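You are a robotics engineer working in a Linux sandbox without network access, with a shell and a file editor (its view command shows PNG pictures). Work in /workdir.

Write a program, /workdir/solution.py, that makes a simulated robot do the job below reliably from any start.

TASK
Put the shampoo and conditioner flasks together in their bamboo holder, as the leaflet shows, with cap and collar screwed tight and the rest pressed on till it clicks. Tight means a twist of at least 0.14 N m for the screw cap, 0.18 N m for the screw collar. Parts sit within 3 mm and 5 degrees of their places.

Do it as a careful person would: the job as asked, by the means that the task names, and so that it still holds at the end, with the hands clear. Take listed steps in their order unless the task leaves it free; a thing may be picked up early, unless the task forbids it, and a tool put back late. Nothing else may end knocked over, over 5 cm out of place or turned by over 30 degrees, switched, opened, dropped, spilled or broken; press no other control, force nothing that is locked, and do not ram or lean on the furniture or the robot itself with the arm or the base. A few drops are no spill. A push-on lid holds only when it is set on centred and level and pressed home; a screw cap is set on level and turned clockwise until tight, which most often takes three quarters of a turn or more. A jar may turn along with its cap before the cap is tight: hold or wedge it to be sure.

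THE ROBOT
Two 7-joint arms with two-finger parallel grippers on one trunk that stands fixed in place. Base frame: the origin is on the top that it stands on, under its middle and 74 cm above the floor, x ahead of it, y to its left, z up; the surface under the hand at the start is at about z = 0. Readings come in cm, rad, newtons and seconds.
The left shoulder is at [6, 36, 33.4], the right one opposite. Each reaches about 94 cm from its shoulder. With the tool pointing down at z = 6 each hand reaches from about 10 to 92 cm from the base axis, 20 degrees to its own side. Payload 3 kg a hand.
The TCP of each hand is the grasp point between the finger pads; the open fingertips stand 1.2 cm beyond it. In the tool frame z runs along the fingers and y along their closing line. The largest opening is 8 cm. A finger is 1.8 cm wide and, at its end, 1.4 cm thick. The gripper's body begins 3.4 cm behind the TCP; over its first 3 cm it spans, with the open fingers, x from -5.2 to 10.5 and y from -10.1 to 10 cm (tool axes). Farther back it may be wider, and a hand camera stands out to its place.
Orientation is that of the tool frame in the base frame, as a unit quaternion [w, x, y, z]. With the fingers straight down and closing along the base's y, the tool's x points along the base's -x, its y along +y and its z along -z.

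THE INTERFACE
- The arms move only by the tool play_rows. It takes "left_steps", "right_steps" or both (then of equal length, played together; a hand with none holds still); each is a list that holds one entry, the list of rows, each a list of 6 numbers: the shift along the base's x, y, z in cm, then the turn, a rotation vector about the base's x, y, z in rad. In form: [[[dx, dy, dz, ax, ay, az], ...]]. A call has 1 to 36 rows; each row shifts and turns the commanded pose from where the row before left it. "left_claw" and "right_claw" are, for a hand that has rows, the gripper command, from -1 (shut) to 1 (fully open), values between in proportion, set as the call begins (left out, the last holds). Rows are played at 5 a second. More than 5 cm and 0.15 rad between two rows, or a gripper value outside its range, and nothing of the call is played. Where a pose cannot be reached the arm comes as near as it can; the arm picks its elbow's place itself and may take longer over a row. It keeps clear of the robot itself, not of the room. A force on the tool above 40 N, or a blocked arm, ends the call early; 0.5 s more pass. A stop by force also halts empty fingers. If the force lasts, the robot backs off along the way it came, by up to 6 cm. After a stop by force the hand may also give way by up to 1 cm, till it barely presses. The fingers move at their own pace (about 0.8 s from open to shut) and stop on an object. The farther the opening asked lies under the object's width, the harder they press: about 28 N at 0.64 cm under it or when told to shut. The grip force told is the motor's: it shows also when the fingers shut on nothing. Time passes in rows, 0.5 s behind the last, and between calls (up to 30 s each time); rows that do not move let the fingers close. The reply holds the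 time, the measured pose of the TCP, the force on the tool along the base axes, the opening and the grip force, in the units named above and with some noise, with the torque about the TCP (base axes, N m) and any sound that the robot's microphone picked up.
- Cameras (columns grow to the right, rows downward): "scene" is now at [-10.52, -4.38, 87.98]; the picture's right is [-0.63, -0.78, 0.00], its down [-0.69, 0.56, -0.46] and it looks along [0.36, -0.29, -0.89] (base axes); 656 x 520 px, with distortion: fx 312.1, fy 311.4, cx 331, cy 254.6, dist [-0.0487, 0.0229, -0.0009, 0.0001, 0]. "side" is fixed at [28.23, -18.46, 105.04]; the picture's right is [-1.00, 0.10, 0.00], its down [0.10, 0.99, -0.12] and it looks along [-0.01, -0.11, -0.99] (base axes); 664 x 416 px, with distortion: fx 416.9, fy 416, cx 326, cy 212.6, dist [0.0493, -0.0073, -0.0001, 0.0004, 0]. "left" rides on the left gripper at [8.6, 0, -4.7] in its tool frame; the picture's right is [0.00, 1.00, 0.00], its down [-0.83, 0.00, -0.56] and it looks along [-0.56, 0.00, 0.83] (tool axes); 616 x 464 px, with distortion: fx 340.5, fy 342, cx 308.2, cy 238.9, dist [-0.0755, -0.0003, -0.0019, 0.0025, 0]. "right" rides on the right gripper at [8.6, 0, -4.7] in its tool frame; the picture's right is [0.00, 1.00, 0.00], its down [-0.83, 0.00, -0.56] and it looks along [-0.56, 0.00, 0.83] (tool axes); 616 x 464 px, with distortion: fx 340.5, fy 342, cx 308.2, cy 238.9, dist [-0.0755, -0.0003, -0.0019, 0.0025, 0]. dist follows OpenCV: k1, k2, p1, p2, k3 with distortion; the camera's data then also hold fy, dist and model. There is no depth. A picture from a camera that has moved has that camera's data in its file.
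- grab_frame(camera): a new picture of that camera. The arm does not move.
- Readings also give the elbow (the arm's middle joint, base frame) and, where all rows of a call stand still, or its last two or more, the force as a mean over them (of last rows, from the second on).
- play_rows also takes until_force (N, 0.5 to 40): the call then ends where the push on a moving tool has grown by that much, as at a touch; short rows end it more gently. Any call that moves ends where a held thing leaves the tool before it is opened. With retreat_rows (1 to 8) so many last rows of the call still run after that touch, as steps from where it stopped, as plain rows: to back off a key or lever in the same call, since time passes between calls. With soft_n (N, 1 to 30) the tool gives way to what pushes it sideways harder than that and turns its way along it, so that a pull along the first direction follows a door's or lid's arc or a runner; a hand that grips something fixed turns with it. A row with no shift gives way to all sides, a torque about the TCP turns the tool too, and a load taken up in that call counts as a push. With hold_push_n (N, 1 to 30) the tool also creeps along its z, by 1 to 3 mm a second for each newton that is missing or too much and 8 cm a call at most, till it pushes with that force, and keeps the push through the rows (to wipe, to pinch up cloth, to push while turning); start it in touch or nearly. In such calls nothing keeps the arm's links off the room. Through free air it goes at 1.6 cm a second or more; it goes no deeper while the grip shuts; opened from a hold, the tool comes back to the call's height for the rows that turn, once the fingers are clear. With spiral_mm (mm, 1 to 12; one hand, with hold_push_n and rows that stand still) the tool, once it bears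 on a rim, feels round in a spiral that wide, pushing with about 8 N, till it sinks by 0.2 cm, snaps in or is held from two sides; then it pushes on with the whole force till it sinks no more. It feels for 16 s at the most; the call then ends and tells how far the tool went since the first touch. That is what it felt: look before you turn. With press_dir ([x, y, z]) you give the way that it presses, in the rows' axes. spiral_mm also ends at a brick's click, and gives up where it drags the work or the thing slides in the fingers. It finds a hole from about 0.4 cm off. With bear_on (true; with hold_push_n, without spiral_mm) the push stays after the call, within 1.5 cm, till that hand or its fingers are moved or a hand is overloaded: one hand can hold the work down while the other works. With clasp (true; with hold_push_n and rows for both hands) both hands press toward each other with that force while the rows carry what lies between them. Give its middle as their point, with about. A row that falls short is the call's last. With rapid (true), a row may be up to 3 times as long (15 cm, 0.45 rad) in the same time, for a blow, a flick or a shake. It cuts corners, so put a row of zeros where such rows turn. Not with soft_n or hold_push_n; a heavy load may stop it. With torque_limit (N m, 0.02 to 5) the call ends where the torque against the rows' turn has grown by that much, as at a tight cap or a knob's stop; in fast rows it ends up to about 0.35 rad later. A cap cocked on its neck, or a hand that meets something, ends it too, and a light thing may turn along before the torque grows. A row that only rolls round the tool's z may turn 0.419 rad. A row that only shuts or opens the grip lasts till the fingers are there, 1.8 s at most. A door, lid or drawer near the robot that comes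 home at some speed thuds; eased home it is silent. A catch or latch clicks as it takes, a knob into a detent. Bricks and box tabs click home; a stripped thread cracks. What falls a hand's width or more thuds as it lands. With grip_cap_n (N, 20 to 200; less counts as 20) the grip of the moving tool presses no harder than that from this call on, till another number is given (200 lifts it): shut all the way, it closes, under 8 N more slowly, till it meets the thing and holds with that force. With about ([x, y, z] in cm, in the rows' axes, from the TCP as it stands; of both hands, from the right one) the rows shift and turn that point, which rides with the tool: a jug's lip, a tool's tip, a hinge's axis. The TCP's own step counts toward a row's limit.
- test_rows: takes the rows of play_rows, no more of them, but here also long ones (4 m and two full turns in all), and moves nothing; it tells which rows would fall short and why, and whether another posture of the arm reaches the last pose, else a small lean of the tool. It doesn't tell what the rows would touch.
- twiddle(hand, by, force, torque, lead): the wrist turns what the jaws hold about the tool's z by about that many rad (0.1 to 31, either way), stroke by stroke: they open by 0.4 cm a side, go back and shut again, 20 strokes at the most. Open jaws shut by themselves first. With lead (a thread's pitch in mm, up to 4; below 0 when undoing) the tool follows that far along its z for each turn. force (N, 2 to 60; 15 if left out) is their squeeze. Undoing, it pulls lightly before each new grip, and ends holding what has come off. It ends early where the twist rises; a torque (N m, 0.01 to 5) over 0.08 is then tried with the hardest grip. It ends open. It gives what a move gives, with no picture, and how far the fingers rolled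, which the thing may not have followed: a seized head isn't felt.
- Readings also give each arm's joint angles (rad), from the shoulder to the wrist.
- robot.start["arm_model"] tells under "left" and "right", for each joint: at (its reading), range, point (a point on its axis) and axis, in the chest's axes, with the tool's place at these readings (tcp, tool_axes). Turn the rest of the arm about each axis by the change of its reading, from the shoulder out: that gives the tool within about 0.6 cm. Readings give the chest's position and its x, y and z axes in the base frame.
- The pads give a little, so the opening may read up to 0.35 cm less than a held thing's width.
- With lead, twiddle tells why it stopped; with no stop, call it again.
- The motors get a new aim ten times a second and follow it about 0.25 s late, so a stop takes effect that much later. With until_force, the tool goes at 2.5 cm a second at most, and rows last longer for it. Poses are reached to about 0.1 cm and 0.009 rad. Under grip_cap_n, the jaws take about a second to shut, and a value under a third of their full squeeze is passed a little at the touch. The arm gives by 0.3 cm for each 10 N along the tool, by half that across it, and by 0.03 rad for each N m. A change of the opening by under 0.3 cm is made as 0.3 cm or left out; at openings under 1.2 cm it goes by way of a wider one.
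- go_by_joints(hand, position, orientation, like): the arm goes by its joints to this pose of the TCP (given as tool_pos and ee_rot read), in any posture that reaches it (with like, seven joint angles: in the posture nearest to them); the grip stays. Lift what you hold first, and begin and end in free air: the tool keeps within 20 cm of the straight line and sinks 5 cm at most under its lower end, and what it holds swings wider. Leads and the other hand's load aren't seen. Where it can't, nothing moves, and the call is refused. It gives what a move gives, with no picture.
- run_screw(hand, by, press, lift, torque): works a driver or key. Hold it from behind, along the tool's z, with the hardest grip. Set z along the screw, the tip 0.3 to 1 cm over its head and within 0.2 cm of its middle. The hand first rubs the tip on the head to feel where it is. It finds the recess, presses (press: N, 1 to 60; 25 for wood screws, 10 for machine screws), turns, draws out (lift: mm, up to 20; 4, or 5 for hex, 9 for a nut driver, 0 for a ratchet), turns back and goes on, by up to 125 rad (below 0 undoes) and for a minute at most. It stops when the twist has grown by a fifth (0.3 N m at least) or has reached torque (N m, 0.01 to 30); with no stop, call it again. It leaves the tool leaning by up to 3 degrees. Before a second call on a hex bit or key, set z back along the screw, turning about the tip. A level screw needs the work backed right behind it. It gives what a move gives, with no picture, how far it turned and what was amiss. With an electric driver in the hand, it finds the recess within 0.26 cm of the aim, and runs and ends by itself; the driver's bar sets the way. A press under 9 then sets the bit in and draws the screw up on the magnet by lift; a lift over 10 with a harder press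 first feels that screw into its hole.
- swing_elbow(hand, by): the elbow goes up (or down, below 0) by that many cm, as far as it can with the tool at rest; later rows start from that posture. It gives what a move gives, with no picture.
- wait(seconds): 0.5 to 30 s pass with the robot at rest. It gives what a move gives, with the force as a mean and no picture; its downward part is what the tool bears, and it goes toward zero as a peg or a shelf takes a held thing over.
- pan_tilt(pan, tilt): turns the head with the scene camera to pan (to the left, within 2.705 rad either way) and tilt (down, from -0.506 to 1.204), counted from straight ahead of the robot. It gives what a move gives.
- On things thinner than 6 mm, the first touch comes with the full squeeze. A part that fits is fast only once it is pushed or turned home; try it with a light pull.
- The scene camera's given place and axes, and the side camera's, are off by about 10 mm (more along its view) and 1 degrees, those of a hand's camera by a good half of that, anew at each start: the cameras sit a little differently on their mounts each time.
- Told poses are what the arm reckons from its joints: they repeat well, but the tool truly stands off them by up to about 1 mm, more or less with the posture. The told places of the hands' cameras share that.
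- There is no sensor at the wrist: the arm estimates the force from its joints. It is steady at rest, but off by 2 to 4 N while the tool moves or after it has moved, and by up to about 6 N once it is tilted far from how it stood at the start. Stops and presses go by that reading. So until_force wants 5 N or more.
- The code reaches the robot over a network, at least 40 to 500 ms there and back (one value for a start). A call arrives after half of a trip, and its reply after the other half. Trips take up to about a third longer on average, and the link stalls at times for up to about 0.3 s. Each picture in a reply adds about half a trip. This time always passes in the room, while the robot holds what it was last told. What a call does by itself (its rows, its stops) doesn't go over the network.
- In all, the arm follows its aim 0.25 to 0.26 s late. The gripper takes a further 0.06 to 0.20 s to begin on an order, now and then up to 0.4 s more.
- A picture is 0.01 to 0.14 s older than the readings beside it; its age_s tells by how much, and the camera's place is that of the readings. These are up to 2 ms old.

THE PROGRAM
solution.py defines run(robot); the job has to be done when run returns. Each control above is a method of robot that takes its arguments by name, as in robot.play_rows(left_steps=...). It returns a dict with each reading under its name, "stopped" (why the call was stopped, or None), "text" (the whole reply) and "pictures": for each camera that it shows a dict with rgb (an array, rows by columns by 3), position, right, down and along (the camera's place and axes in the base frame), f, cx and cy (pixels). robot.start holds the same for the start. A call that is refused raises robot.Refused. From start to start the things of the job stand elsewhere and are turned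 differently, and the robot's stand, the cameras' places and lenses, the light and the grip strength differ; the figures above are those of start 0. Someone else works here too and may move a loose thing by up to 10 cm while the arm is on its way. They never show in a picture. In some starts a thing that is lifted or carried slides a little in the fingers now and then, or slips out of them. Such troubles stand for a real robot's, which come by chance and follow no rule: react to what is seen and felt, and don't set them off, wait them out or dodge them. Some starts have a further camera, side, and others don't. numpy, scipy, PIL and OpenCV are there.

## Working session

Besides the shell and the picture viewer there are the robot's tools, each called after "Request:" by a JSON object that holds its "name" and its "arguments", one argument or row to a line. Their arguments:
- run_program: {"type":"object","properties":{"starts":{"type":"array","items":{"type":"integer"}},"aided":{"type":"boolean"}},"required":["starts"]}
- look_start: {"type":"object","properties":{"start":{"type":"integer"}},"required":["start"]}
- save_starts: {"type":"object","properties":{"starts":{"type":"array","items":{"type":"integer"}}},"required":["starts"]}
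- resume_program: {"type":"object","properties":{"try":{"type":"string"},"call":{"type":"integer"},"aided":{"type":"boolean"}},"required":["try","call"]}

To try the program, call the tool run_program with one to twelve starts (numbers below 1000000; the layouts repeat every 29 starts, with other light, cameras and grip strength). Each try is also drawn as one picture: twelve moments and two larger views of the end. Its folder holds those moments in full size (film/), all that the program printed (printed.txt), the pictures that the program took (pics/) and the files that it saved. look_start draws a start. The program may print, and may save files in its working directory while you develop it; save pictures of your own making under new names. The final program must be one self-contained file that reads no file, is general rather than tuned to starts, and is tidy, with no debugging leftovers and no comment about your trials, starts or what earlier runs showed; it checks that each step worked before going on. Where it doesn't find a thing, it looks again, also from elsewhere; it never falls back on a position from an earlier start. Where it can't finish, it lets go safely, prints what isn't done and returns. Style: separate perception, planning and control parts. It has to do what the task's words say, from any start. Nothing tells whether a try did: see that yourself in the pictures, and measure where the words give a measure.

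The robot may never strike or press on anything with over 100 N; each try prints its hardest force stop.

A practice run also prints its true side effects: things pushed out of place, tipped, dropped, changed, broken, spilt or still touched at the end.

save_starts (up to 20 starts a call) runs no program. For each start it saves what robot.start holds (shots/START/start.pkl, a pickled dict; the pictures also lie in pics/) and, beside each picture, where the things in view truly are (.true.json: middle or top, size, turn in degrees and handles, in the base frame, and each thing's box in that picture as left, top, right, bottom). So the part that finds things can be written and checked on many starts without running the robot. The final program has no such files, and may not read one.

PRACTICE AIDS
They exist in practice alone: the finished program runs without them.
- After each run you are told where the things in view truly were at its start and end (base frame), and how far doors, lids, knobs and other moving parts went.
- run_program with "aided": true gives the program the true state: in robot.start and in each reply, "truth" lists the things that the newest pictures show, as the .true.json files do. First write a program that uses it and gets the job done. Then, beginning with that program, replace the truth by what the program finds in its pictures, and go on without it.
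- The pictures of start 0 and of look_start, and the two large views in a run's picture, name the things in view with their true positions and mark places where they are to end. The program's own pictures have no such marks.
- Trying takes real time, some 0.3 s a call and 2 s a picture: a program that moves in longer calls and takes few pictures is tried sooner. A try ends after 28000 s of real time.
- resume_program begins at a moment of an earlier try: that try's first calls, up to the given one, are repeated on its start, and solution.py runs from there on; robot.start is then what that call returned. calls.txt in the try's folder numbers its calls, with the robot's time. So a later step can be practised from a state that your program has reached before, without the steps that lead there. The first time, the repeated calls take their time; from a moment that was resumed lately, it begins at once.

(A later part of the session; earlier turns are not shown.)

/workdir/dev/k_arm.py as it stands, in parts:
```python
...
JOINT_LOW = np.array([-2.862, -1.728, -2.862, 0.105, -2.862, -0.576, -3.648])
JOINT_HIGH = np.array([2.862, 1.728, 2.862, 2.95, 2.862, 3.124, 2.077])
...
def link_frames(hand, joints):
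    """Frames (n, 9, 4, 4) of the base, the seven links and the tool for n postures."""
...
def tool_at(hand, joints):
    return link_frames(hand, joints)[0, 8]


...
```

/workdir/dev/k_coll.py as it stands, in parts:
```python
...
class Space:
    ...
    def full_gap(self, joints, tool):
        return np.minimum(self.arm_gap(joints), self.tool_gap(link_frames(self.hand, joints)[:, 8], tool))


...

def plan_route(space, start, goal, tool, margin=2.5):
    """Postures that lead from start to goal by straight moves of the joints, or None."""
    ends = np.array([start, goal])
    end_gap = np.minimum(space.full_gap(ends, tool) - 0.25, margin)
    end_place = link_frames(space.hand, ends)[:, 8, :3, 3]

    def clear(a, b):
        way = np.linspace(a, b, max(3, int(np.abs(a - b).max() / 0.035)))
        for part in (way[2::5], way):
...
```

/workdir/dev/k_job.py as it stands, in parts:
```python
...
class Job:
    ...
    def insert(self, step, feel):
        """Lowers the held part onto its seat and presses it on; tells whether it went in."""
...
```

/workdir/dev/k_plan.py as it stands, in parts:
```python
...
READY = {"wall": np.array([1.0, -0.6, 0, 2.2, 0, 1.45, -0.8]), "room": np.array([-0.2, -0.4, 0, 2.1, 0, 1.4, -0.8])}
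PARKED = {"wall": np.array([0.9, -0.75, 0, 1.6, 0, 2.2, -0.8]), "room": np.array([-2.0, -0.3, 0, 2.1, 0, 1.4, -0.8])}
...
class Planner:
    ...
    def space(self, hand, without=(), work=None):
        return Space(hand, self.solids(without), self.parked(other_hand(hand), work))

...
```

```bash
cd /workdir && cat dev/k_arms.py dev/k_job.py
```

```text
# --------------------------------------------------------------------------
# Control: single moves of the arms
# --------------------------------------------------------------------------

class Setback(Exception):
    """Something did not go as planned; the step is worth another try."""


class Failure(Exception):
    """The job cannot be finished."""


class Arms:
    def __init__(self, robot):
        self.robot, self.state, self.clicks = robot, robot.start, 0

    def call(self, control, **arguments):
        reply = getattr(self.robot, control)(**arguments)
        if "left_tool_pos" in reply:
            self.state = reply
        self.clicks += len(re.findall(r"heard:.*(?:snap|click)", reply.get("text", "")))
        return reply

    def joints(self, hand):
        return np.array(self.state[hand + "_joint angles"], float)

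    def tool(self, hand):
        w, x, y, z = self.state[hand + "_ee_rot"]
        return pose(self.state[hand + "_tool_pos"], Rotation.from_quat([x, y, z, w]).as_matrix())

    def opening(self, hand):
        return self.state[hand + "_opening"]

    def picture(self, camera):
        return self.call("grab_frame", camera=camera)["pictures"][camera]

    def play(self, hand, rows, **options):
        """Plays rows; tells why they were stopped, or None."""
        return self.call("play_rows", **{hand + "_steps": [np.array(rows, float).tolist()]}, **options)["stopped"]

    def line(self, hand, target, stride=3.0, rest=0, **options):
        """Moves the tool straight to a pose; tells why it was stopped, or None."""
        gap = pose_gap(self.tool(hand), target)
        count = max(1, math.ceil(max(np.linalg.norm(gap[:3]) / stride, np.linalg.norm(gap[3:]) / 0.12)))
        rows = [gap / count] * count + [np.zeros(6)] * rest
        for first in range(0, len(rows), 36):
            stopped = self.play(hand, rows[first:first + 36], **options)
            if stopped:
                return stopped
        return None

    def move(self, hand, target, stride=3.0, **options):
        """A straight move through free air that has to arrive."""
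        stopped = self.line(hand, target, stride, **options)
        gap = pose_gap(self.tool(hand), target)
        if np.linalg.norm(gap[:3]) > 0.6 or np.linalg.norm(gap[3:]) > 0.06:
            raise Setback(f"the {hand} hand fell short ({stopped})")

    def align(self, hand, target):
        """A straight move, corrected until the tool stands exactly at the pose."""
        self.move(hand, target, 1.5, rest=1)
        for _ in range(2):
            gap = pose_gap(self.tool(hand), target)
            if np.linalg.norm(gap[:2]) > 0.035 or np.linalg.norm(gap[3:]) > 0.008:
                self.play(hand, [gap, np.zeros(6)])

    def grip(self, hand, opening):
        self.play(hand, [np.zeros(6)], **{hand + "_claw": min(opening, WIDEST) / 4 - 1})

    def push_down(self, hand, force, rows=5, **options):
        self.play(hand, np.zeros((rows, 6)), hold_push_n=force, press_dir=[0, 0, -1], **options)

    def swing(self, hand, joints, splits=3):
        """Goes to a posture by the joints, in shorter legs if the robot finds no way in one."""
        T = tool_at(hand, joints)
        x, y, z, w = Rotation.from_matrix(T[:3, :3]).as_quat().tolist()
        try:
            stopped = self.call("go_by_joints", hand=hand, position=T[:3, 3].tolist(), orientation=[w, x, y, z],
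                                like=joints.tolist())["stopped"]
        except self.robot.Refused as refusal:
            if not splits:
                raise Setback(f"the {hand} arm has no way ({refusal})") from None
            self.swing(hand, (self.joints(hand) + joints) / 2, splits - 1)
            self.swing(hand, joints, splits - 1)
            return
        if stopped:
            raise Setback(f"the {hand} arm was stopped ({stopped})")

    def raise_both(self, height):
        rows = [[[0, 0, height / 4, 0, 0, 0]] * 4]
        self.call("play_rows", left_steps=rows, right_steps=rows)


# --------------------------------------------------------------------------
# Control: the job
# --------------------------------------------------------------------------

TRIES = 8
TOUCH = 7.0         # force that counts as a touch
PRESS = 30.0
THREAD_PITCH = 3.0  # mm
THREAD_RISE = 0.6   # a cap rests this far above its seat before it is turned
SEATED = 0.28       # a part this near its seat's height is home


class Job:
    def __init__(self, robot):
        self.arms, self.world = Arms(robot), World()
        self.eyes, self.planner = Eyes(self.world), None
        self.hand = None                    # the hand at work
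        self.parked = {}                    # hand: posture
        self.held, self.grasp = None, None
        self.done, self.clicked, self.tight = [], set(), set()

    # ---- getting about

    def spheres(self, hand):
        carrying = self.held and hand == self.hand
        return tool_spheres(self.arms.opening(hand), load_spheres(self.held, inverse(self.grasp.tool)) if carrying else None)

    def travel(self, hand, posture):
        solids = self.planner.solids([self.held]) + self.planner.unknown_solids()
        space = Space(hand, solids, self.arms.joints(other_hand(hand)))
        route = plan_route(space, self.arms.joints(hand), posture, self.spheres(hand))
        if route is None:
            raise Setback(f"no clear route for the {hand} arm")
        for waypoint in route:
            self.arms.swing(hand, waypoint)
        self.parked.pop(hand, None)

    def park(self, hand, posture):
        if hand not in self.parked:
            self.travel(hand, self.planner.ready(hand))
        self.travel(hand, posture)
        self.parked[hand] = posture

    def use(self, hand, work=None):
        """Makes this the hand at work, with the other arm out of the way of the work."""
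        idle = other_hand(hand)
        posture = self.planner.parked(idle, work)
        if idle not in self.parked or (posture is not self.planner.parked(idle) and (posture != self.parked[idle]).any()):
            self.park(idle, posture)
        self.hand = hand
        if hand in self.parked:
            self.travel(hand, self.planner.ready(hand))

    def back_off(self, distance=APPROACH):
        self.arms.line(self.hand, backed(self.arms.tool(self.hand), distance))

    # ---- looking

    def see(self, camera=None):
        camera = camera or self.hand
        picture = self.arms.picture(camera)
        if self.held:
            self.world.poses[self.held] = self.arms.tool(self.hand) @ inverse(self.grasp.tool)
        joints = {hand: self.arms.joints(hand) for hand in HANDS}
        return self.eyes.view(camera, picture, joints, None if camera == "scene" else self.arms.opening(camera))

    def look_at(self, target, distance, used):
        """A picture of a point from a side that none of the used tool poses had; None if there is no such view."""
        reach = self.planner.view(self.hand, target, distance, self.spheres(self.hand), used, self.arms.joints(self.hand))
        if reach is None:
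            return None
        used.append(reach.tool)
        self.travel(self.hand, reach.posture)
        return self.see()

    def find_leaflet(self):
        """The leaflet tells on which side the wall is, so it is looked for before the arms swing."""
        pan, tilt = self.arms.state["head pan, tilt"]
        for turned in (0, 0.5, -0.5, 1.1, -1.1):
            if turned:
                self.arms.call("pan_tilt", pan=pan + turned, tilt=tilt - 0.1)
            if self.eyes.discover(self.see("scene"), [LEAFLET]):
                return
        raise Failure("the leaflet is nowhere to be seen")

    def find_missing(self):
        """Looks about, from ever other places, until it is known where every thing is."""
        used, seen = [], []
        for _ in range(30):
            missing = self.world.missing(self.held)
            if not missing:
                return
            self.rise()
            target, distance = self.planner.search_spot(missing[0], seen)
            view = self.look_at(target, distance, used)
            seen.append((target, view))
            if view is not None:
                self.eyes.discover(view, missing)
            if len(seen) % 6 == 0 and not self.held:
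                self.use(other_hand(self.hand))
        raise Failure(f"the {missing[0]} is nowhere to be seen")

    def rise(self):
        """Takes the hand up above whatever may stand unseen on the table."""
        tool = self.arms.tool(self.hand)
        lowest = (placed_spheres(tool, self.spheres(self.hand))[:, 2] - self.spheres(self.hand)[:, 3]).min()
        for target in (shifted(tool, (UNKNOWN_HEIGHT + 1 - lowest) * UP), backed(tool, 6)) if lowest < UNKNOWN_HEIGHT else ():
            way = follow(self.hand, self.arms.joints(self.hand), target)
            if way is not None and self.planner.space(self.hand, [self.held]).full_gap(way, self.spheres(self.hand)).min() > 0.3:
                self.arms.line(self.hand, target)
                return

    def calibrate(self):
        """Finds how the working hand's camera sits on its mount, from views all round the holder."""
        views, used = [], []
        for distance in (38, 27, 33, 24, 30, 36):
            if len(views) >= 4 and self.eyes.calibrate(views):
                return
            view = self.look_at(middle_of(HOLDER, self.world.poses[HOLDER]), distance, used)
            if view is not None:
                self.eyes.review(view)
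                views.append(view)
            if HOLDER in self.world.lost:
                raise Setback("the holder is not where it was")
        if not self.eyes.calibrate(views):
            raise Setback(f"the {self.hand} camera could not be calibrated")

    def prepare(self, hand, work=None):
        self.use(hand, work)
        if hand not in self.eyes.mounts:
            self.calibrate()
            return False
        return True

    def survey(self):
        self.arms.raise_both(12)
        self.find_leaflet()
        self.planner = Planner(self.world)
        hand = min(HANDS, key=lambda hand: self.planner.sides[hand] != "wall")
        self.travel(hand, self.planner.ready(hand))
        self.use(hand)
        self.eyes.discover(self.see("scene"), [HOLDER])

    # ---- taking things up and putting them down

    def sight(self, name):
        """Measures where a thing is now. Plans no longer hold if it, or one near it, has been moved."""
        view, before = self.see(), self.world.poses[name]
        moved = self.eyes.review(view, name, self.held)
        gap = pose_gap(before, self.world.poses[name])
        return view, not moved and np.linalg.norm(gap[:3]) < 1.5 and np.linalg.norm(gap[3:]) < 0.25

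    def take(self, transfer):
        """Closes the fingers on a thing."""
        name, hand, grasp, arms = transfer.name, self.hand, transfer.grasp, self.arms
        arms.grip(hand, grasp.opening)
        self.travel(hand, transfer.pick.posture)
        aim = transfer.pick.tool
        for last in (False, True):
            if not self.sight(name)[1]:
                if last:
                    self.back_off()
                raise Setback(f"things have moved about the {name}")
            T = self.world.poses[name]
            aim = (T if name == HOLDER else nearest_likeness(SHAPES[name], T, aim @ inverse(grasp.tool))) @ grasp.tool
            if not last:
                arms.move(hand, backed(aim, APPROACH / 2))
                arms.move(hand, aim, 0.5, until_force=2 * TOUCH)
            elif np.linalg.norm(pose_gap(arms.tool(hand), aim)[:2]) > 0.1:
                arms.move(hand, aim, 0.5)
        arms.grip(hand, 0)
        if not 0.45 * min(grasp.span, 2) < arms.opening(hand) < grasp.span + 0.45:
            arms.grip(hand, grasp.opening)
            self.back_off()
            raise Setback(f"the {name} is not in the grip as it should be")
        self.held, self.grasp = name, grasp._replace(span=arms.opening(hand))

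    def check_hold(self):
        if self.held and self.arms.opening(self.hand) < 0.4:
            name, self.held = self.held, None
            self.world.lose(name, self.arms.tool(self.hand))
            raise Setback(f"the {name} slipped out of the fingers")

    def measure_hold(self, view):
        """Updates the grasp to how the part really sits in the fingers."""
        T = self.eyes.locate_held(view, self.held)
        if T is not None:
            self.grasp = self.grasp._replace(tool=inverse(T) @ view.tool)

    def aim_for(self, T):
        """The tool pose that brings the held part to pose T."""
        now = self.arms.tool(self.hand) @ inverse(self.grasp.tool)
        return nearest_likeness(SHAPES[self.held], T, now) @ self.grasp.tool

    def release(self):
        self.arms.grip(self.hand, max(self.grasp.opening, self.arms.opening(self.hand) + 1))
        self.held = None

    def lift(self):
        tool = self.arms.tool(self.hand)
        self.arms.line(self.hand, shifted(tool, 0.8 * UP), 0.8)
        self.check_hold()
        self.arms.line(self.hand, lifted(tool), 2)
        self.check_hold()

    def put_down(self, spot=None):
        """Stands or lays the held part on a bare spot of the table."""
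        name, hand = self.held, self.hand
        for _ in range(3):
            spot, reach = self.planner.put_down(hand, name, self.grasp, spot)
            self.travel(hand, reach.posture)
            self.check_hold()
            view = self.see()
            self.measure_hold(view)
            if not self.eyes.review(view, None, name):
                break
            spot = None
        aim = self.aim_for(spot)
        self.arms.move(hand, shifted(aim, 1.2 * UP))
        self.arms.line(hand, shifted(aim, -0.5 * UP), 0.25, until_force=TOUCH - 1)
        self.check_hold()
        self.world.put(name, pose(spot[:3, 3], (aim @ inverse(self.grasp.tool))[:3, :3]))
        self.release()
        self.back_off()
        self.sight(name)

    def slide_holder(self, target):
        shift = target[:3, 3] - self.world.poses[HOLDER][:3, 3]
        tool = self.arms.tool(self.hand)
        self.arms.line(self.hand, shifted(tool, shift), 0.5, until_force=20)
        self.world.put(HOLDER, self.arms.tool(self.hand) @ inverse(tool) @ self.world.poses[HOLDER])
        self.release()
        self.back_off()
        self.sight(HOLDER)

    # ---- fitting

    def height_over_seat(self, step):
        return (self.arms.tool(self.hand) @ inverse(self.grasp.tool))[2, 3] - self.world.seat(step)[2, 3]

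    def hover(self, step):
        """Brings the held part over its seat and measures both; tells whether that is in reach."""
        self.use(self.hand, self.world.seat(step)[:3, 3])
        for _ in range(4):
            self.find_missing()
            reach = self.planner.place(self.hand, step, self.grasp)
            if reach is None:
                return False
            self.travel(self.hand, reach.posture)
            self.check_hold()
            for _ in range(3):
                view, unmoved = self.sight(step.base)
                if not unmoved:
                    break
                self.measure_hold(view)
                above = shifted(self.aim_for(self.world.seat(step)), (self.world.free_height(step) + HOVER / 2) * UP)
                gap = pose_gap(self.arms.tool(self.hand), above)
                if np.linalg.norm(gap[3:]) > 0.35:
                    break
                self.arms.align(self.hand, above)
                self.check_hold()
                if np.linalg.norm(gap[:2]) < 0.25 and np.linalg.norm(gap[3:]) < 0.05:
                    return True
        return False

    def insert(self, step, feel):
        """Lowers the held part onto its seat and presses it on; tells whether it went in."""
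        arms, hand, clicks = self.arms, self.hand, self.arms.clicks
        limit = {"set": 0.5, "press": 0.4, "screw": THREAD_RISE + 0.4}[step.fixing]
        arms.line(hand, shifted(self.aim_for(self.world.seat(step)), -0.5 * UP), 0.35, until_force=TOUCH)
        self.check_hold()
        if feel and self.height_over_seat(step) > limit:
            arms.push_down(hand, 10, spiral_mm=4)
        if step.fixing == "press":
            arms.push_down(hand, PRESS)
        elif self.height_over_seat(step) > limit:
            arms.push_down(hand, 10)
        self.check_hold()
        if arms.clicks > clicks:
            self.clicked.add(step.name)
        return step.name in self.clicked or self.height_over_seat(step) < limit

    def fit(self, step):
        """Puts the held part on its seat and lets go of it."""
        for attempt in range(3):
            if not self.hover(step):
                break
            above = self.arms.tool(self.hand)
            if self.insert(step, feel=attempt > 0):
                self.release()
                self.world.fix(step)
                if step.fixing == "screw":
                    self.screw(step)
                self.back_off()
                return
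            self.arms.line(self.hand, shifted(self.arms.tool(self.hand), (above[2, 3] + 1 - self.arms.tool(self.hand)[2, 3]) * UP), 1)
        raise Setback(f"the {step.name} did not go on")

    def screw(self, step, rise=THREAD_RISE):
        """Turns a cap that lies on its thread, between the open fingers, until it is tight."""
        for _ in range(3):
            upright = self.world.seat(step) @ pose([0, 0, step.grip + rise], tool_down(0))
            heading = heading_of(self.arms.tool(self.hand)) - heading_of(upright)
            self.arms.align(self.hand, pose(upright[:3, 3], yawed(heading) @ upright[:3, :3]))
            reply = self.arms.call("twiddle", hand=self.hand, by=15, force=20, torque=step.twist, lead=THREAD_PITCH)
            if "rose to the torque" in (reply["stopped"] or ""):
                self.tight.add(step.name)
                return
            rise = THREAD_RISE / 2

    def return_to(self, step, reach, opening):
        if reach is None:
            raise Failure(f"the {step.name} is out of reach on its seat")
        self.arms.grip(self.hand, opening)
        self.travel(self.hand, reach.posture)
        if not self.sight(step.base)[1]:
            raise Setback(f"things have moved about the {step.base}")

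    def press_again(self, step):
        """Presses a seated part home with the shut fingertips."""
        reach = self.planner.press(self.hand, step, self.arms.joints(self.hand))
        before, clicks = self.world.seat(step), self.arms.clicks
        self.return_to(step, reach, 0)
        top = shifted(reach.tool, (self.world.seat(step) - before)[:3, 3])
        self.arms.move(self.hand, backed(top, 1.5))
        self.arms.line(self.hand, backed(top, -0.5), 0.3, until_force=TOUCH)
        self.arms.push_down(self.hand, PRESS)
        if self.arms.clicks == clicks:
            self.arms.line(self.hand, backed(self.arms.tool(self.hand), -1.5), 0.1, until_force=PRESS + 3)
        if self.arms.clicks > clicks:
            self.clicked.add(step.name)
        self.back_off()
        self.arms.grip(self.hand, WIDEST)

    def screw_again(self, step, rise):
        """Takes hold of a cap once more; one that stopped too high is eased back before it is turned on."""
        grasp = fitting_grasps(step)[0]
        reach = self.planner.place(self.hand, step, grasp)
        self.return_to(step, reach, grasp.opening)
        aim = pose(self.world.seat(step)[:3, 3] + (step.grip + rise) * UP, reach.tool[:3, :3])
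        self.arms.move(self.hand, backed(aim, 4))
        self.arms.move(self.hand, aim, 0.5, until_force=2 * TOUCH)
        if step.name in self.tight:
            self.tight.remove(step.name)
            self.arms.call("twiddle", hand=self.hand, by=-3, force=20)
            self.arms.grip(self.hand, grasp.opening)
        self.screw(step, rise)
        self.back_off()

    def confirm(self, step):
        """Looks whether a part is home, and presses or turns it again if it is not."""
        used = []
        for attempt in range(4):
            rise = self.eyes.rise_on_seat(self.see(), step)
            for distance in (22, 26) if rise is None else ():
                view = self.look_at(self.world.seat(step)[:3, 3], distance, used)
                rise = rise if rise is not None or view is None else self.eyes.rise_on_seat(view, step)
            if rise is None:
                self.world.lose(step.name, self.world.seat(step))
                raise Setback(f"the {step.name} is not on its seat")
            fast = {"set": True, "press": step.name in self.clicked or attempt > 0, "screw": step.name in self.tight}
            if fast[step.fixing] and (rise < SEATED or (step.name in self.clicked and rise < 2 * SEATED)):
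                self.done.append(step.name)
                return
            if step.fixing == "screw":
                self.screw_again(step, min(rise, 2 * THREAD_RISE))
            else:
                self.press_again(step)
        raise Failure(f"the {step.name} does not go home")

    # ---- the whole

    def carry_out(self, transfer):
        if not self.prepare(transfer.hand, self.world.poses[transfer.name][:3, 3]):
            return
        self.take(transfer)
        if transfer.name == HOLDER:
            self.slide_holder(transfer.spot)
            return
        self.lift()
        if transfer.spot is None:
            self.fit(next(step for step in STEPS if step.name == transfer.name))
        else:
            self.put_down(transfer.spot)

    def advance(self, step):
        """Does the next thing that a step needs."""
        if self.held:
            self.put_down()
        if self.hand not in self.eyes.mounts and HOLDER not in self.world.missing():
            self.calibrate()
        self.find_missing()
        if step.name in self.world.bases:
            self.confirm(step)
            return
        move = None if self.world.bases else self.planner.early_move(self.hand)
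        move = move or self.planner.transfer(step, self.hand)
        if move is None:
            raise Failure(f"there is no way to bring the {step.name} to its seat")
        self.carry_out(move)

    def work(self):
        self.survey()
        for step in STEPS:
            setbacks = 0
            for _ in range(3 * TRIES):
                try:
                    self.advance(step)
                except Setback as setback:
                    setbacks += 1
                    print(f"{step.name}: {setback}")
                    with contextlib.suppress(Setback):
                        self.check_hold()
                if step.name in self.done or setbacks == TRIES:
                    break
            if step.name not in self.done:
                raise Failure(f"the {step.name} could not be fitted")

    def withdraw(self):
        """Puts down what is held and takes the hand clear of the work."""
        if self.held:
            with contextlib.suppress(Setback, Failure, self.arms.robot.Refused):
                self.put_down()
        if self.held:
            self.arms.line(self.hand, shifted(self.arms.tool(self.hand), -40 * UP), 0.5, until_force=TOUCH)
            self.release()
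            self.back_off()
        if self.hand:
            with contextlib.suppress(Setback):
                self.travel(self.hand, self.planner.ready(self.hand))


def run(robot):
    job = Job(robot)
    try:
        job.work()
    except (Failure, Setback, robot.Refused) as problem:
        print(f"Stopped: {problem}.")
    job.withdraw()
    left = [step.name for step in STEPS if step.name not in job.done]
    print("Not done: " + ", ".join(left) if left else "Both flasks are put together in their holder.")
```

```bash
cd /workdir && cat dev/x_eyes.py dev/x_log.py dev/fake.py dev/lib.py
```

```text
import pickle
class View:
    def coverage(s,P): return 1.0*(np.linalg.norm(P-s.spot,axis=1)<20)
class Eyes:
    """truth-based stand-in"""
    def __init__(s,world): s.world=world; s.mounts={}; s.log=[]
    def view(s,camera,picture,joints,opening):
        v=View(); v.camera=camera; t=LAST['reply'].get('truth') or []; t=t['things'] if isinstance(t,dict) else t
        v.truth={a['name']:a for a in t}; v.joints=joints; v.opening=opening
        p,a=np.array(picture['position']),np.array(picture['along']); v.spot=p-a*p[2]/a[2]
        C=pose(p,np.c_[picture['right'],picture['down'],picture['along']])
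        v.tool=None if camera=='scene' else LAST['job'].arms.tool(camera)
        v.rec=dict(camera=camera,picture=picture,joints=joints,opening=opening,tool=v.tool,truth=v.truth,poses=dict(s.world.poses),bases=dict(s.world.bases),held=LAST['job'].held,asked=[],call=LAST['n'])
        s.log.append(v.rec); return v
    def true(s,t,like=None):
        if 'T' in t: return t['T'].copy() if like is None else nearest_likeness(SHAPES[t['name']],t['T'],like)
        n=t['name']; R=yawed(math.radians(t['yaw']))
        if n in(HOLDER,LEAFLET): return pose(t['centre'][:2]+[0],R)
        if t['tilt']>45: R=R@turn([math.radians(t['tilt']),0,0])
        T=pose(t['centre'],R)@pose([0,0,-SHAPES[n].height/2])
        if t['tilt']<3 and T[2,3]<.2: T[2,3]=0
        return T if like is None else nearest_likeness(SHAPES[n],T,like)
    def discover(s,v,names):
        v.rec['asked'].append(('discover',list(names)))
        found=[n for n in names if n in v.truth]
        for n in found: s.world.put(n,s.true(v.truth[n]))
        return found
    def review(s,v,subject=None,held=None):
        v.rec['asked'].append(('review',subject)); moved=[]
        for n,t in v.truth.items():
            if n==held or (n in s.world.bases and n!=subject): continue
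            if n in s.world.missing(): s.world.put(n,s.true(t)); continue
            old=s.world.poses[n]; T=s.true(t,old if n in SHAPES else None); g=pose_gap(old,T)
            if np.linalg.norm(g[:3])>1.5 and n!=subject: moved.append(n); print('MOVED',n,g.round(1))
            if n==subject or n in moved: s.world.put(n,T)
        if subject and subject not in v.truth: print('   subject not in truth',subject)
        return moved
    def calibrate(s,views):
        views[-1].rec['asked'].append(('calibrate',[v.rec['call'] for v in views])); s.mounts[views[0].camera]=np.eye(4); return True
    def locate_held(s,v,name):
        v.rec['asked'].append(('held',name))
        if name not in v.truth: return None
        T=s.world.poses[name]; d=np.array(v.truth[name]['centre'])-middle_of(name,T); print('   in hand',name,(v.tool[:3,:3].T@d).round(2),v.truth[name]['tilt'],round(math.degrees(tilt_of(T))))
        return shifted(T,d)
    def rise_on_seat(s,v,step):
        v.rec['asked'].append(('rise',step.name))
        if step.name not in v.truth: return None
        t=v.truth[step.name]; d=s.true(t)[:3,3]-s.world.seat(step)[:3,3]; print('   on seat',step.name,d.round(2),t['tilt'],t['yaw'],t['foot_top_z'])
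        return None if np.linalg.norm(d[:2])>1 else d[2]


import pickle,time,traceback
LAST={'n':0}
def _brief(r,h):
    extra=[l for l in r['text'].split('\n') if not l.startswith(('left','right','chest','head ','head,','t:','stopped','truth'))]
    return f"t={r['t']} p={r[h+'_tool_pos']} F={r[h+'_ft_force']} o={r[h+'_opening']} {(r['stopped'] or '')[:150]} {str(extra)[:200] if extra else ''}"
class Logged:
    def __init__(s,robot): s.r=robot; s.start=robot.start; s.Refused=robot.Refused; s.log=[('start',{},robot.start)]
    def __getattr__(s,name):
        def f(**k):
            LAST['n']+=1
            try: r=getattr(s.r,name)(**k)
            except s.Refused as e:
                s.log.append((name,k,str(e))); print(f"  #{LAST['n']} {name} REFUSED {e}"); raise
            s.log.append((name,k,r)); LAST['reply']=r
            h=k.get('hand') or ('left' if 'left_steps' in k else 'right')
            opts={a:b for a,b in k.items() if a in('until_force','hold_push_n','spiral_mm','by')}
            if 'left_tool_pos' in r and (opts or r['stopped'] or 'heard' in r['text'] or 'short' in r['text'].split('truth')[0]): print(f"  #{LAST['n']} {name} {h} {opts} {_brief(r,h)}")
            return r
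        return f
def _trace(cls,names):
    for n in names:
        def wrap(f,n=n):
            def g(self,*a,**k):
                d=''
                if a and isinstance(a[0],Transfer): d=f"{a[0].name} {a[0].hand} cost {a[0].cost:.1f} lean {math.degrees(math.acos(min(1,-a[0].pick.tool[2,2]))):.0f} at {a[0].pick.tool[:3,3].round(1)} spot {None if a[0].spot is None else a[0].spot[:3,3].round(1)}"
                elif a and isinstance(a[0],Step): d=a[0].name
                LAST['job']=self; print(f"#{LAST['n']} t={self.arms.state['t']} {n} {d}")
                return f(self,*a,**k)
            return g
        setattr(cls,n,wrap(getattr(cls,n)))
_trace(Job,'survey calibrate carry_out put_down fit confirm press_again screw_again withdraw look_at'.split())
_run=run
def run(robot):
    L=Logged(robot); t0=time.process_time()
    try: _run(L)
    except Exception: traceback.print_exc(file=__import__('sys').stdout)
    finally:
        print('cpu',round(time.process_time()-t0),'robot time',LAST['job'].arms.state['t'])
        if not getattr(robot,'offline',False):
            pickle.dump(L.log,open('calls.pkl','wb'))
            if hasattr(LAST['job'].eyes,'log'): pickle.dump(LAST['job'].eyes.log,open('views.pkl','wb'))
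"""Kinematic stand-in for the robot: catches planning errors before a real try."""
import sys,json,pickle,glob,os
os.system('true')
D='/workdir/dev/'
exec(''.join(open(D+f+'.py').read() for f in 'k_geom k_parts k_arm k_coll k_plan x_eyes k_arms k_job x_log'.split()))
src=open(D+'lib.py').read(); exec(src[src.index('def true_pose'):])
class Fake:
    offline=True
    class Refused(Exception): pass
    def __init__(s,n):
        s.start=pickle.load(open(f'/workdir/shots/{n}/start.pkl','rb')); s.s=dict(s.start); s.s['text']=''; s.P=layout(n); s.held=None; s.on={}
        s.q={h:np.array(s.s[h+'_joint angles']) for h in HANDS}; s.scene=s.start['pictures']['scene']
        for h in HANDS: s.set(h,s.q[h])
    def set(s,h,q):
        s.q[h]=np.array(q); T=tool_at(h,q); s.s[h+'_joint angles']=list(q); s.s[h+'_tool_pos']=T[:3,3].round(2).tolist(); s.s[h+'_ee_rot']=np.roll(Rotation.from_matrix(T[:3,:3]).as_quat(),1).tolist()
        if s.held and s.held[0]==h: s.P[s.held[1]]=T@s.held[2]
    def out(s,dt,**k): s.s['t']=round(s.s['t']+dt,1); return dict(s.s,**k)
    def go_by_joints(s,hand,like,**k): d=abs(s.q[hand]-like).max(); s.set(hand,like); return s.out(1.2+d*1.2)
    def play_rows(s,**k):
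        text=''; stopped=None
        for h in HANDS:
            if h+'_steps' not in k: continue
            rows=k[h+'_steps'][0]; assert len(rows)<=36; T=tool_at(h,s.q[h])
            for r in rows:
                assert np.linalg.norm(r[:3])<=5 and np.linalg.norm(r[3:])<=.15,r
                T=stepped(T,np.array(r))
            if 'until_force' in k and k['until_force']<=7: T=shifted(T,.5*UP); stopped='force'
            if 'hold_push_n' in k and k['hold_push_n']>20: text='heard: snap'
            w=follow(h,s.q[h],T)
            if w is None: print('FAKE: short',T[:3,3].round(1),s.q[h].round(2)); stopped='short'; continue
            s.set(h,w[-1])
            if h+'_claw' in k:
                o=(k[h+'_claw']+1)*4; assert 0<=o<=8
                if o==0:
                    d,n=min((min(float(so.distance(T[:3,3]+.4*T[:3,2])) for so in solids_of(n,X)),n) for n,X in s.P.items())
                    if d<.5: s.held=(h,n,inverse(T)@s.P[n]); o=2.2 if n==HOLDER else min(SHAPES[n].width,SHAPES[n].height)
                else: s.held=None
                s.s[h+'_opening']=o
        return s.out(.8+.2*len(rows),text=text,stopped=stopped)
    def twiddle(s,**k): return s.out(25,stopped='the twist at the wrist rose to the torque asked for')
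    def grab_frame(s,camera):
        p=s.scene
        if camera!='scene':
            C=tool_at(camera,s.q[camera])@pose(CAMERA_PLACE,np.c_[[0,1,0],unit([-.83,0,-.56]),CAMERA_SIGHT]); p=dict(position=C[:3,3],right=C[:3,0],down=C[:3,1],along=C[:3,2])
        C=pose(p['position'],np.c_[p['right'],p['down'],p['along']]); tr=[]; s.s['t']+=.5
        for n,T in s.P.items():
            m=middle_of(n,T); x=apply(inverse(C),m)
            if x[2]>0 and abs(x[0]/x[2])<1 and abs(x[1]/x[2])<.8: tr.append(dict(name=n,T=T,centre=m,tilt=round(math.degrees(tilt_of(T))),yaw=0,foot_top_z=0))
        return dict(pictures={camera:p},truth=tr,text='')
if __name__=='__main__':
    for a in sys.argv[1:]: print('=====',a); LAST['n']=0; run(Fake(int(a)))
import sys,glob,json,pickle,time,os
for m in os.environ.get('MODS','geom parts arm coll plan').split(): exec(compile(open(f'/workdir/dev/k_{m}.py').read(),f'k_{m}.py','exec'))
def true_pose(t):
    n=t['name']; R=yawed(math.radians(t['yaw']))
    if n in(HOLDER,LEAFLET): return pose(t['centre'][:2]+[0],R)
    h=SHAPES[n].height
    if t['tilt']>45: R=R@turn([math.radians(t['tilt']),0,0])
    return pose(t['centre'],R)@pose([0,0,-h/2])
def layout(i):
    th={}
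    for k in (i,i+29):
        for f in glob.glob(f'/workdir/shots/{k}/pics/*.true.json'):
            for t in json.load(open(f))['things']: th[t['name']]=t
    return {n:true_pose(t) for n,t in th.items()}
```

```bash
cd /workdir && python3 - <<'EOF'
s=open('dev/k_coll.py').read()
i=s.index('def plan_route')
s=s[:i]+'''def plan_route(space, start, goal, tool):
    """Postures that lead from start to goal by straight moves of the joints, as far from things as can be; or None."""
    for margin, effort in ((2.5, 120), (1.5, 120), (0.7, 400)):
        route = Router(space, start, goal, tool, margin).search(effort)
        if route is not None:
            return route
    return None


class Router:
    """Grows two trees of postures toward each other. Less than the margin is let pass near the ends."""

    def __init__(self, space, start, goal, tool, margin):
        self.space, self.ends, self.tool, self.margin = space, np.array([start, goal]), tool, margin
        self.end_gap = np.minimum(space.full_gap(self.ends, tool) - 0.25, margin)
        self.end_place = link_frames(space.hand, self.ends)[:, 8, :3, 3]

    def blocked(self, way):
        places = link_frames(self.space.hand, way)[:, 8, :3, 3]
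        away = np.linalg.norm(places[:, None] - self.end_place, axis=-1)
        needed = np.minimum((self.end_gap + self.margin * away / 20).min(1), self.margin)
        return (self.space.full_gap(way, self.tool) < needed) | (places[:, 2] > 70)

    def advance(self, a, b):
        """The posture up to which the straight way from a to b is clear: b itself, one short of it, or None."""
        way = np.linspace(a, b, max(3, int(np.abs(a - b).max() / 0.035)))
        for first in range(0, len(way), 16):
            blocked = self.blocked(way[first:first + 16])
            if blocked.any():
                last = first + blocked.argmax() - 3
                return way[last] if last > 2 else None
        return b

    def search(self, effort):
        start, goal = self.ends
        if self.advance(start, goal) is goal:
            return [goal]
        random, trees = np.random.default_rng(effort), [[(start, None)], [(goal, None)]]
        for attempt in range(effort):
            share = random.uniform(0, 0.6)
            aim = (1 - share) * self.ends[attempt % 2] + share * self.ends[1 - attempt % 2]
            aim = aim + random.normal(0, 0.1 + attempt / 300, 7)
            aim[[1, 3]] -= random.uniform(0, 0.5, 2)
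            aim, tips = np.clip(aim, JOINT_LOW + 0.15, JOINT_HIGH - 0.15), {}
            for side in (attempt % 2, 1 - attempt % 2):
                parent = min(trees[side], key=lambda node: np.linalg.norm(node[0] - aim))
                reached = self.advance(parent[0], aim)
                if reached is None:
                    break
                tips[side] = (reached, parent)
                trees[side].append(tips[side])
                if len(tips) == 2 and reached is aim:
                    return self.shortened(self.branch(tips[0])[::-1] + self.branch(tips[1])[1:])
                aim = reached
        return None

    def branch(self, node):
        return [] if node is None else [node[0]] + self.branch(node[1])

    def shortened(self, way):
        kept = [0]
        while kept[-1] < len(way) - 1:
            kept.append(next(k for k in range(len(way) - 1, kept[-1], -1)
                             if k == kept[-1] + 1 or self.advance(way[kept[-1]], way[k]) is way[k]))
        return [way[k] for k in kept[1:]]
'''
open('dev/k_coll.py','w').write(s)
EOF
export OMP_NUM_THREADS=1; (python3 dev/fake.py 24 26 > /tmp/a.txt 2>&1 & python3 dev/fake.py 15 19 > /tmp/b.txt 2>&1; wait); cat /tmp/a.txt /tmp/b.txt | grep -v -E "^   |^  #" | cut -c1-150
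```

```text
===== 24
#0 t=0.0 survey 
#6 t=10.4 calibrate 
#6 t=10.4 look_at 
#8 t=13.0 look_at 
#10 t=16.7 look_at 
#12 t=22.5 look_at 
#14 t=25.0 look_at 
#16 t=26.9 look_at 
#18 t=31.1 look_at 
#20 t=34.3 carry_out shampoo flask left cost 0.4 lean 0 at [ 21.  -15.7  12.2] spot None
#30 t=52.5 fit shampoo flask
#36 t=62.4 confirm shampoo flask
#37 t=62.4 carry_out conditioner flask left cost 0.7 lean 0 at [ 56.5 -24.9  12.2] spot None
#46 t=75.3 fit conditioner flask
#52 t=88.2 confirm conditioner flask
#53 t=88.2 carry_out neck plug left cost 2.8 lean 0 at [  0.8 -17.5   2.2] spot None
neck plug: no clear route for the left arm
#55 t=91.6 carry_out neck plug left cost 2.8 lean 0 at [  0.8 -17.5   2.2] spot None
neck plug: no clear route for the left arm
#56 t=92.6 carry_out neck plug left cost 2.8 lean 0 at [  0.8 -17.5   2.2] spot None
neck plug: no clear route for the left arm
#57 t=93.6 carry_out neck plug left cost 2.8 lean 0 at [  0.8 -17.5   2.2] spot None
neck plug: no clear route for the left arm
#58 t=94.6 carry_out neck plug left cost 2.8 lean 0 at [  0.8 -17.5   2.2] spot None
neck plug: no clear route for the left arm
#59 t=95.6 carry_out neck plug left cost 2.8 lean 0 at [  0.8 -17.5   2.2] spot None
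neck plug: no clear route for the left arm
#60 t=96.6 carry_out neck plug left cost 2.8 lean 0 at [  0.8 -17.5   2.2] spot None
neck plug: no clear route for the left arm
#61 t=97.6 carry_out neck plug left cost 2.8 lean 0 at [  0.8 -17.5   2.2] spot None
neck plug: no clear route for the left arm
Stopped: the neck plug could not be fitted.
#62 t=98.6 withdraw 
Not done: neck plug, inner vial, screw cap, nozzle insert, screw collar, oval compartment, tall flask top, short flask top
cpu 25 robot time 102.2
===== 26
#0 t=0.0 survey 
#6 t=10.2 calibrate 
#6 t=10.2 look_at 
#8 t=12.5 look_at 
#10 t=16.4 look_at 
#12 t=22.6 look_at 
#14 t=25.1 carry_out shampoo flask left cost 0.3 lean 0 at [ 42.6 -22.3  12.2] spot None
#23 t=37.5 fit shampoo flask
#29 t=49.1 confirm shampoo flask
#30 t=49.1 carry_out conditioner flask left cost 0.5 lean 0 at [ 46.5 -32.8  12.2] spot None
#39 t=62.8 fit conditioner flask
#45 t=74.0 confirm conditioner flask
#46 t=74.0 carry_out neck plug left cost 0.3 lean 0 at [ 31.9 -27.7   2.2] spot None
#55 t=86.6 fit neck plug
#63 t=99.3 confirm neck plug
#64 t=99.3 carry_out inner vial left cost 0.3 lean 0 at [ 43.9 -12.6   5.2] spot None
#73 t=113.4 fit inner vial
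#83 t=130.6 confirm inner vial
#84 t=130.6 carry_out screw cap left cost 0.7 lean 0 at [18.7 -2.1  2. ] spot None
#94 t=144.5 fit screw cap
#103 t=182.0 confirm screw cap
#104 t=182.0 carry_out nozzle insert left cost 0.6 lean 0 at [ 24.3 -33.5   2.1] spot None
#115 t=199.1 fit nozzle insert
#123 t=211.8 confirm nozzle insert
#124 t=211.8 carry_out screw collar right cost 5.0 lean 27 at [ 35.9 -47.2   1.7] spot [34. 12.  0.]
screw collar: no clear route for the left arm
#125 t=214.1 carry_out screw collar right cost 5.0 lean 27 at [ 35.9 -47.2   1.7] spot [34. 12.  0.]
screw collar: no clear route for the left arm
#126 t=215.3 carry_out screw collar right cost 5.0 lean 27 at [ 35.9 -47.2   1.7] spot [34. 12.  0.]
screw collar: no clear route for the left arm
#127 t=216.5 carry_out screw collar right cost 5.0 lean 27 at [ 35.9 -47.2   1.7] spot [34. 12.  0.]
screw collar: no clear route for the left arm
#128 t=217.7 carry_out screw collar right cost 5.0 lean 27 at [ 35.9 -47.2   1.7] spot [34. 12.  0.]
screw collar: no clear route for the left arm
#129 t=218.9 carry_out screw collar right cost 5.0 lean 27 at [ 35.9 -47.2   1.7] spot [34. 12.  0.]
screw collar: no clear route for the left arm
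#130 t=220.1 carry_out screw collar right cost 5.0 lean 27 at [ 35.9 -47.2   1.7] spot [34. 12.  0.]
screw collar: no clear route for the left arm
#131 t=221.3 carry_out screw collar right cost 5.0 lean 27 at [ 35.9 -47.2   1.7] spot [34. 12.  0.]
screw collar: no clear route for the left arm
Stopped: the screw collar could not be fitted.
#132 t=222.5 withdraw 
Not done: screw collar, oval compartment, tall flask top, short flask top
cpu 51 robot time 223.7
===== 15
#0 t=0.0 survey 
#6 t=11.0 calibrate 
#6 t=11.0 look_at 
#8 t=13.3 look_at 
#10 t=17.2 look_at 
#12 t=23.4 look_at 
#14 t=25.9 carry_out oval compartment left cost 7.2 lean 48 at [ 11.4 -23.2   2.7] spot [ 52.6 -19.7   2.1]
#25 t=42.7 put_down 
#33 t=53.5 carry_out short flask top left cost 3.1 lean 0 at [ 20.7 -25.8   1.7] spot [14.  2.  0.]
#43 t=69.5 put_down 
#51 t=79.9 carry_out shampoo flask left cost 0.9 lean 20 at [25.5  1.  12.2] spot None
#61 t=95.1 fit shampoo flask
#67 t=104.3 confirm shampoo flask
#68 t=104.3 carry_out conditioner flask left cost 0.6 lean 0 at [ 45.3 -33.   12.2] spot None
#77 t=117.5 fit conditioner flask
#83 t=129.9 confirm conditioner flask
#84 t=129.9 carry_out neck plug left cost 2.4 lean 0 at [20.3  8.4  2.2] spot None
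#94 t=145.9 fit neck plug
#102 t=160.1 confirm neck plug
#103 t=160.1 carry_out inner vial left cost 0.2 lean 0 at [35.5 -6.8  5.2] spot None
#112 t=172.0 fit inner vial
#120 t=186.1 confirm inner vial
#121 t=186.1 carry_out screw cap left cost 2.2 lean 0 at [19.1 14.2  2. ] spot None
#131 t=201.9 fit screw cap
#140 t=241.5 confirm screw cap
#141 t=241.5 carry_out nozzle insert right cost 4.0 lean 0 at [ 62.3 -31.2   2.1] spot [42. -6.  0.]
nozzle insert: no clear route for the left arm
#142 t=243.9 carry_out nozzle insert right cost 4.0 lean 0 at [ 62.3 -31.2   2.1] spot [42. -6.  0.]
nozzle insert: no clear route for the left arm
#143 t=245.1 carry_out nozzle insert right cost 4.0 lean 0 at [ 62.3 -31.2   2.1] spot [42. -6.  0.]
nozzle insert: no clear route for the left arm
#144 t=246.3 carry_out nozzle insert right cost 4.0 lean 0 at [ 62.3 -31.2   2.1] spot [42. -6.  0.]
nozzle insert: no clear route for the left arm
#145 t=247.5 carry_out nozzle insert right cost 4.0 lean 0 at [ 62.3 -31.2   2.1] spot [42. -6.  0.]
nozzle insert: no clear route for the left arm
#146 t=248.7 carry_out nozzle insert right cost 4.0 lean 0 at [ 62.3 -31.2   2.1] spot [42. -6.  0.]
nozzle insert: no clear route for the left arm
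#147 t=249.9 carry_out nozzle insert right cost 4.0 lean 0 at [ 62.3 -31.2   2.1] spot [42. -6.  0.]
nozzle insert: no clear route for the left arm
#148 t=251.1 carry_out nozzle insert right cost 4.0 lean 0 at [ 62.3 -31.2   2.1] spot [42. -6.  0.]
nozzle insert: no clear route for the left arm
Stopped: the nozzle insert could not be fitted.
#149 t=252.3 withdraw 
Not done: nozzle insert, screw collar, oval compartment, tall flask top, short flask top
cpu 55 robot time 253.5
===== 19
#0 t=0.0 survey 
#6 t=10.3 calibrate 
#6 t=10.3 look_at 
#8 t=12.9 look_at 
#10 t=16.8 look_at 
#12 t=22.7 look_at 
#14 t=25.4 carry_out shampoo flask left cost 0.3 lean 0 at [32.5 -5.2 12.2] spot None
#23 t=38.3 fit shampoo flask
#29 t=48.3 confirm shampoo flask
#30 t=48.3 carry_out conditioner flask left cost 0.9 lean 0 at [ 31.6 -39.9  12.2] spot None
#40 t=63.9 fit conditioner flask
#46 t=78.3 confirm conditioner flask
#47 t=78.3 carry_out neck plug left cost 3.7 lean 15 at [11.1 -6.5  1.8] spot [32. -4.  0.]
#57 t=92.4 put_down 
#65 t=102.9 carry_out neck plug left cost 0.2 lean 0 at [32.  -4.   2.1] spot None
#74 t=115.4 fit neck plug
#82 t=127.8 confirm neck plug
#83 t=127.8 carry_out inner vial left cost 0.6 lean 0 at [ 45.8 -33.2   5.2] spot None
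#92 t=141.1 fit inner vial
#100 t=155.6 confirm inner vial
#101 t=155.6 carry_out screw cap left cost 0.3 lean 0 at [40.3 -8.8  2. ] spot None
#111 t=170.5 fit screw cap
#120 t=208.9 confirm screw cap
#121 t=208.9 carry_out nozzle insert left cost 1.6 lean 0 at [ 26.8 -31.1   2.1] spot None
#131 t=223.0 fit nozzle insert
#139 t=235.3 confirm nozzle insert
#140 t=235.3 carry_out screw collar left cost 0.6 lean 0 at [ 51.4 -21.6   1.6] spot None
#150 t=249.2 fit screw collar
#159 t=287.7 confirm screw collar
#160 t=287.7 carry_out oval compartment left cost 4.7 lean 15 at [19.8 -8.2  2.7] spot [22.6  2.3  2.1]
#170 t=301.7 put_down 
#177 t=309.9 carry_out oval compartment left cost 2.6 lean 25 at [24.  -0.1  2.1] spot None
#186 t=321.7 fit oval compartment
#194 t=337.1 confirm oval compartment
#195 t=337.1 carry_out tall flask top right cost 5.3 lean 25 at [ 57.6 -34.3   2.1] spot None
tall flask top: no clear route for the left arm
#196 t=340.7 carry_out tall flask top right cost 5.3 lean 25 at [ 57.6 -34.3   2.1] spot None
tall flask top: no clear route for the left arm
#197 t=341.9 carry_out tall flask top right cost 5.3 lean 25 at [ 57.6 -34.3   2.1] spot None
tall flask top: no clear route for the left arm
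#198 t=343.1 carry_out tall flask top right cost 5.3 lean 25 at [ 57.6 -34.3   2.1] spot None
tall flask top: no clear route for the left arm
#199 t=344.3 carry_out tall flask top right cost 5.3 lean 25 at [ 57.6 -34.3   2.1] spot None
tall flask top: no clear route for the left arm
#200 t=345.5 carry_out tall flask top right cost 5.3 lean 25 at [ 57.6 -34.3   2.1] spot None
tall flask top: no clear route for the left arm
#201 t=346.7 carry_out tall flask top right cost 5.3 lean 25 at [ 57.6 -34.3   2.1] spot None
tall flask top: no clear route for the left arm
#202 t=347.9 carry_out tall flask top right cost 5.3 lean 25 at [ 57.6 -34.3   2.1] spot None
tall flask top: no clear route for the left arm
Stopped: the tall flask top could not be fitted.
#203 t=349.1 withdraw 
Not done: tall flask top, short flask top
cpu 28 robot time 350.3
```

```bash
cd /workdir && cat /tmp/t.py; python3 - <<'EOF'
import sys; sys.path.insert(0,'dev')
exec(open('dev/lib.py').read())
for k,v in PARKED.items(): print(k,tool_at('right',v)[:3,3].round(1))
for k,v in READY.items(): print(k,tool_at('right',v)[:3,3].round(1))
EOF
```

```text
import sys; sys.argv=['x']
exec(open('/workdir/dev/fake.py').read().replace("if __name__=='__main__':","if 0:"))
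np.set_printoptions(precision=2,suppress=True,linewidth=160)
pr=plan_route
def plan_route(space,a,b,tool,**k):
    r=pr(space,a,b,tool,**k)
    if r is None:
        way=np.linspace(a,b,11); print(space.hand,a,b,'\n',space.arm_gap(way),'\n',space.tool_gap(link_frames(space.hand,way)[:,8],tool)); sys.exit()
    return r
run(Fake(int(os.environ["N"])))
wall [ 17.5 -21.5  73.9]
room [-12.9 -77.3  44.1]
wall [26.7 -3.8 51.4]
room [ 49.2 -44.8  48.6]
```

```bash
cd /workdir && sed -i 's/        return (self.space.full_gap(way, self.tool) < needed) | (places\[:, 2\] > 70)/        return self.space.full_gap(way, self.tool) < needed/' dev/k_coll.py && export OMP_NUM_THREADS=1 && N=24 python3 /tmp/t.py | tail -5; python3 dev/draw.py 2>&1 | tail -3; cat dev/draw.py | head -30
```

```text
#224 t=416.1 confirm short flask top
   on seat short flask top [-0.01  0.01  0.  ] 0 0 0
#225 t=416.1 withdraw 
Both flasks are put together in their holder.
cpu 15 robot time 418.9
    h,w=max(i.shape[0] for i in ims),max(i.shape[1] for i in ims)
        ~~~^^^^^^^^^^^^^^^^^^^^^^^^^
ValueError: max() iterable argument is empty
exec(open('/workdir/dev/lib.py').read())
sys.path.insert(0,'/workdir/dev'); from mont import mont
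def draw(P,name,R=24,s=9,title=''):
    c=middle_of(name,P.world.poses[name]); X,Y=np.meshgrid(c[0]+np.arange(R,-R,-1/s),c[1]+np.arange(R,-R,-1/s),indexing='ij')
    im=np.full(X.shape+(3,),255,np.uint8); sp=P.space('left',[name])
    for z in (0.5,2,4,6,9.5,14,20):
        pts=np.stack([X,Y,0*X+z],-1)
        im[np.min([so.distance(pts) for so in sp.solids],0)<0]=220-z*9
    pts=np.stack([X,Y,0*X+c[2]],-1); im[np.min([so.distance(pts) for so in solids_of(name,P.world.poses[name])],0)<0]=(0,0,255)
    t=apply(P.world.poses[name],[0,0,SHAPES[name].height]); cv2.circle(im,(int((c[1]+R-t[1])*s),int((c[0]+R-t[0])*s)),4,(255,0,0),-1)
    cv2.putText(im,title,(4,20),0,.6,(0,120,0),2); cv2.rectangle(im,(0,0),im.shape[:2],0); return im
if __name__=='__main__':
  ims=[]
  for arg in sys.argv[1:]:
    i,k=map(int,arg.split(':')); w=World()
    for n,T in layout(i).items(): w.put(n,T)
    P=Planner(w); st=STEPS[k]; early=''
    for s_ in STEPS[:k]: w.put(s_.name,w.seat(s_)); w.bases[s_.name]=s_.base
    ims.append(draw(P,st.name,title=f'{arg} {st.name} early={early}'))
  mont(ims,'/tmp/m1.png',4,1)
```

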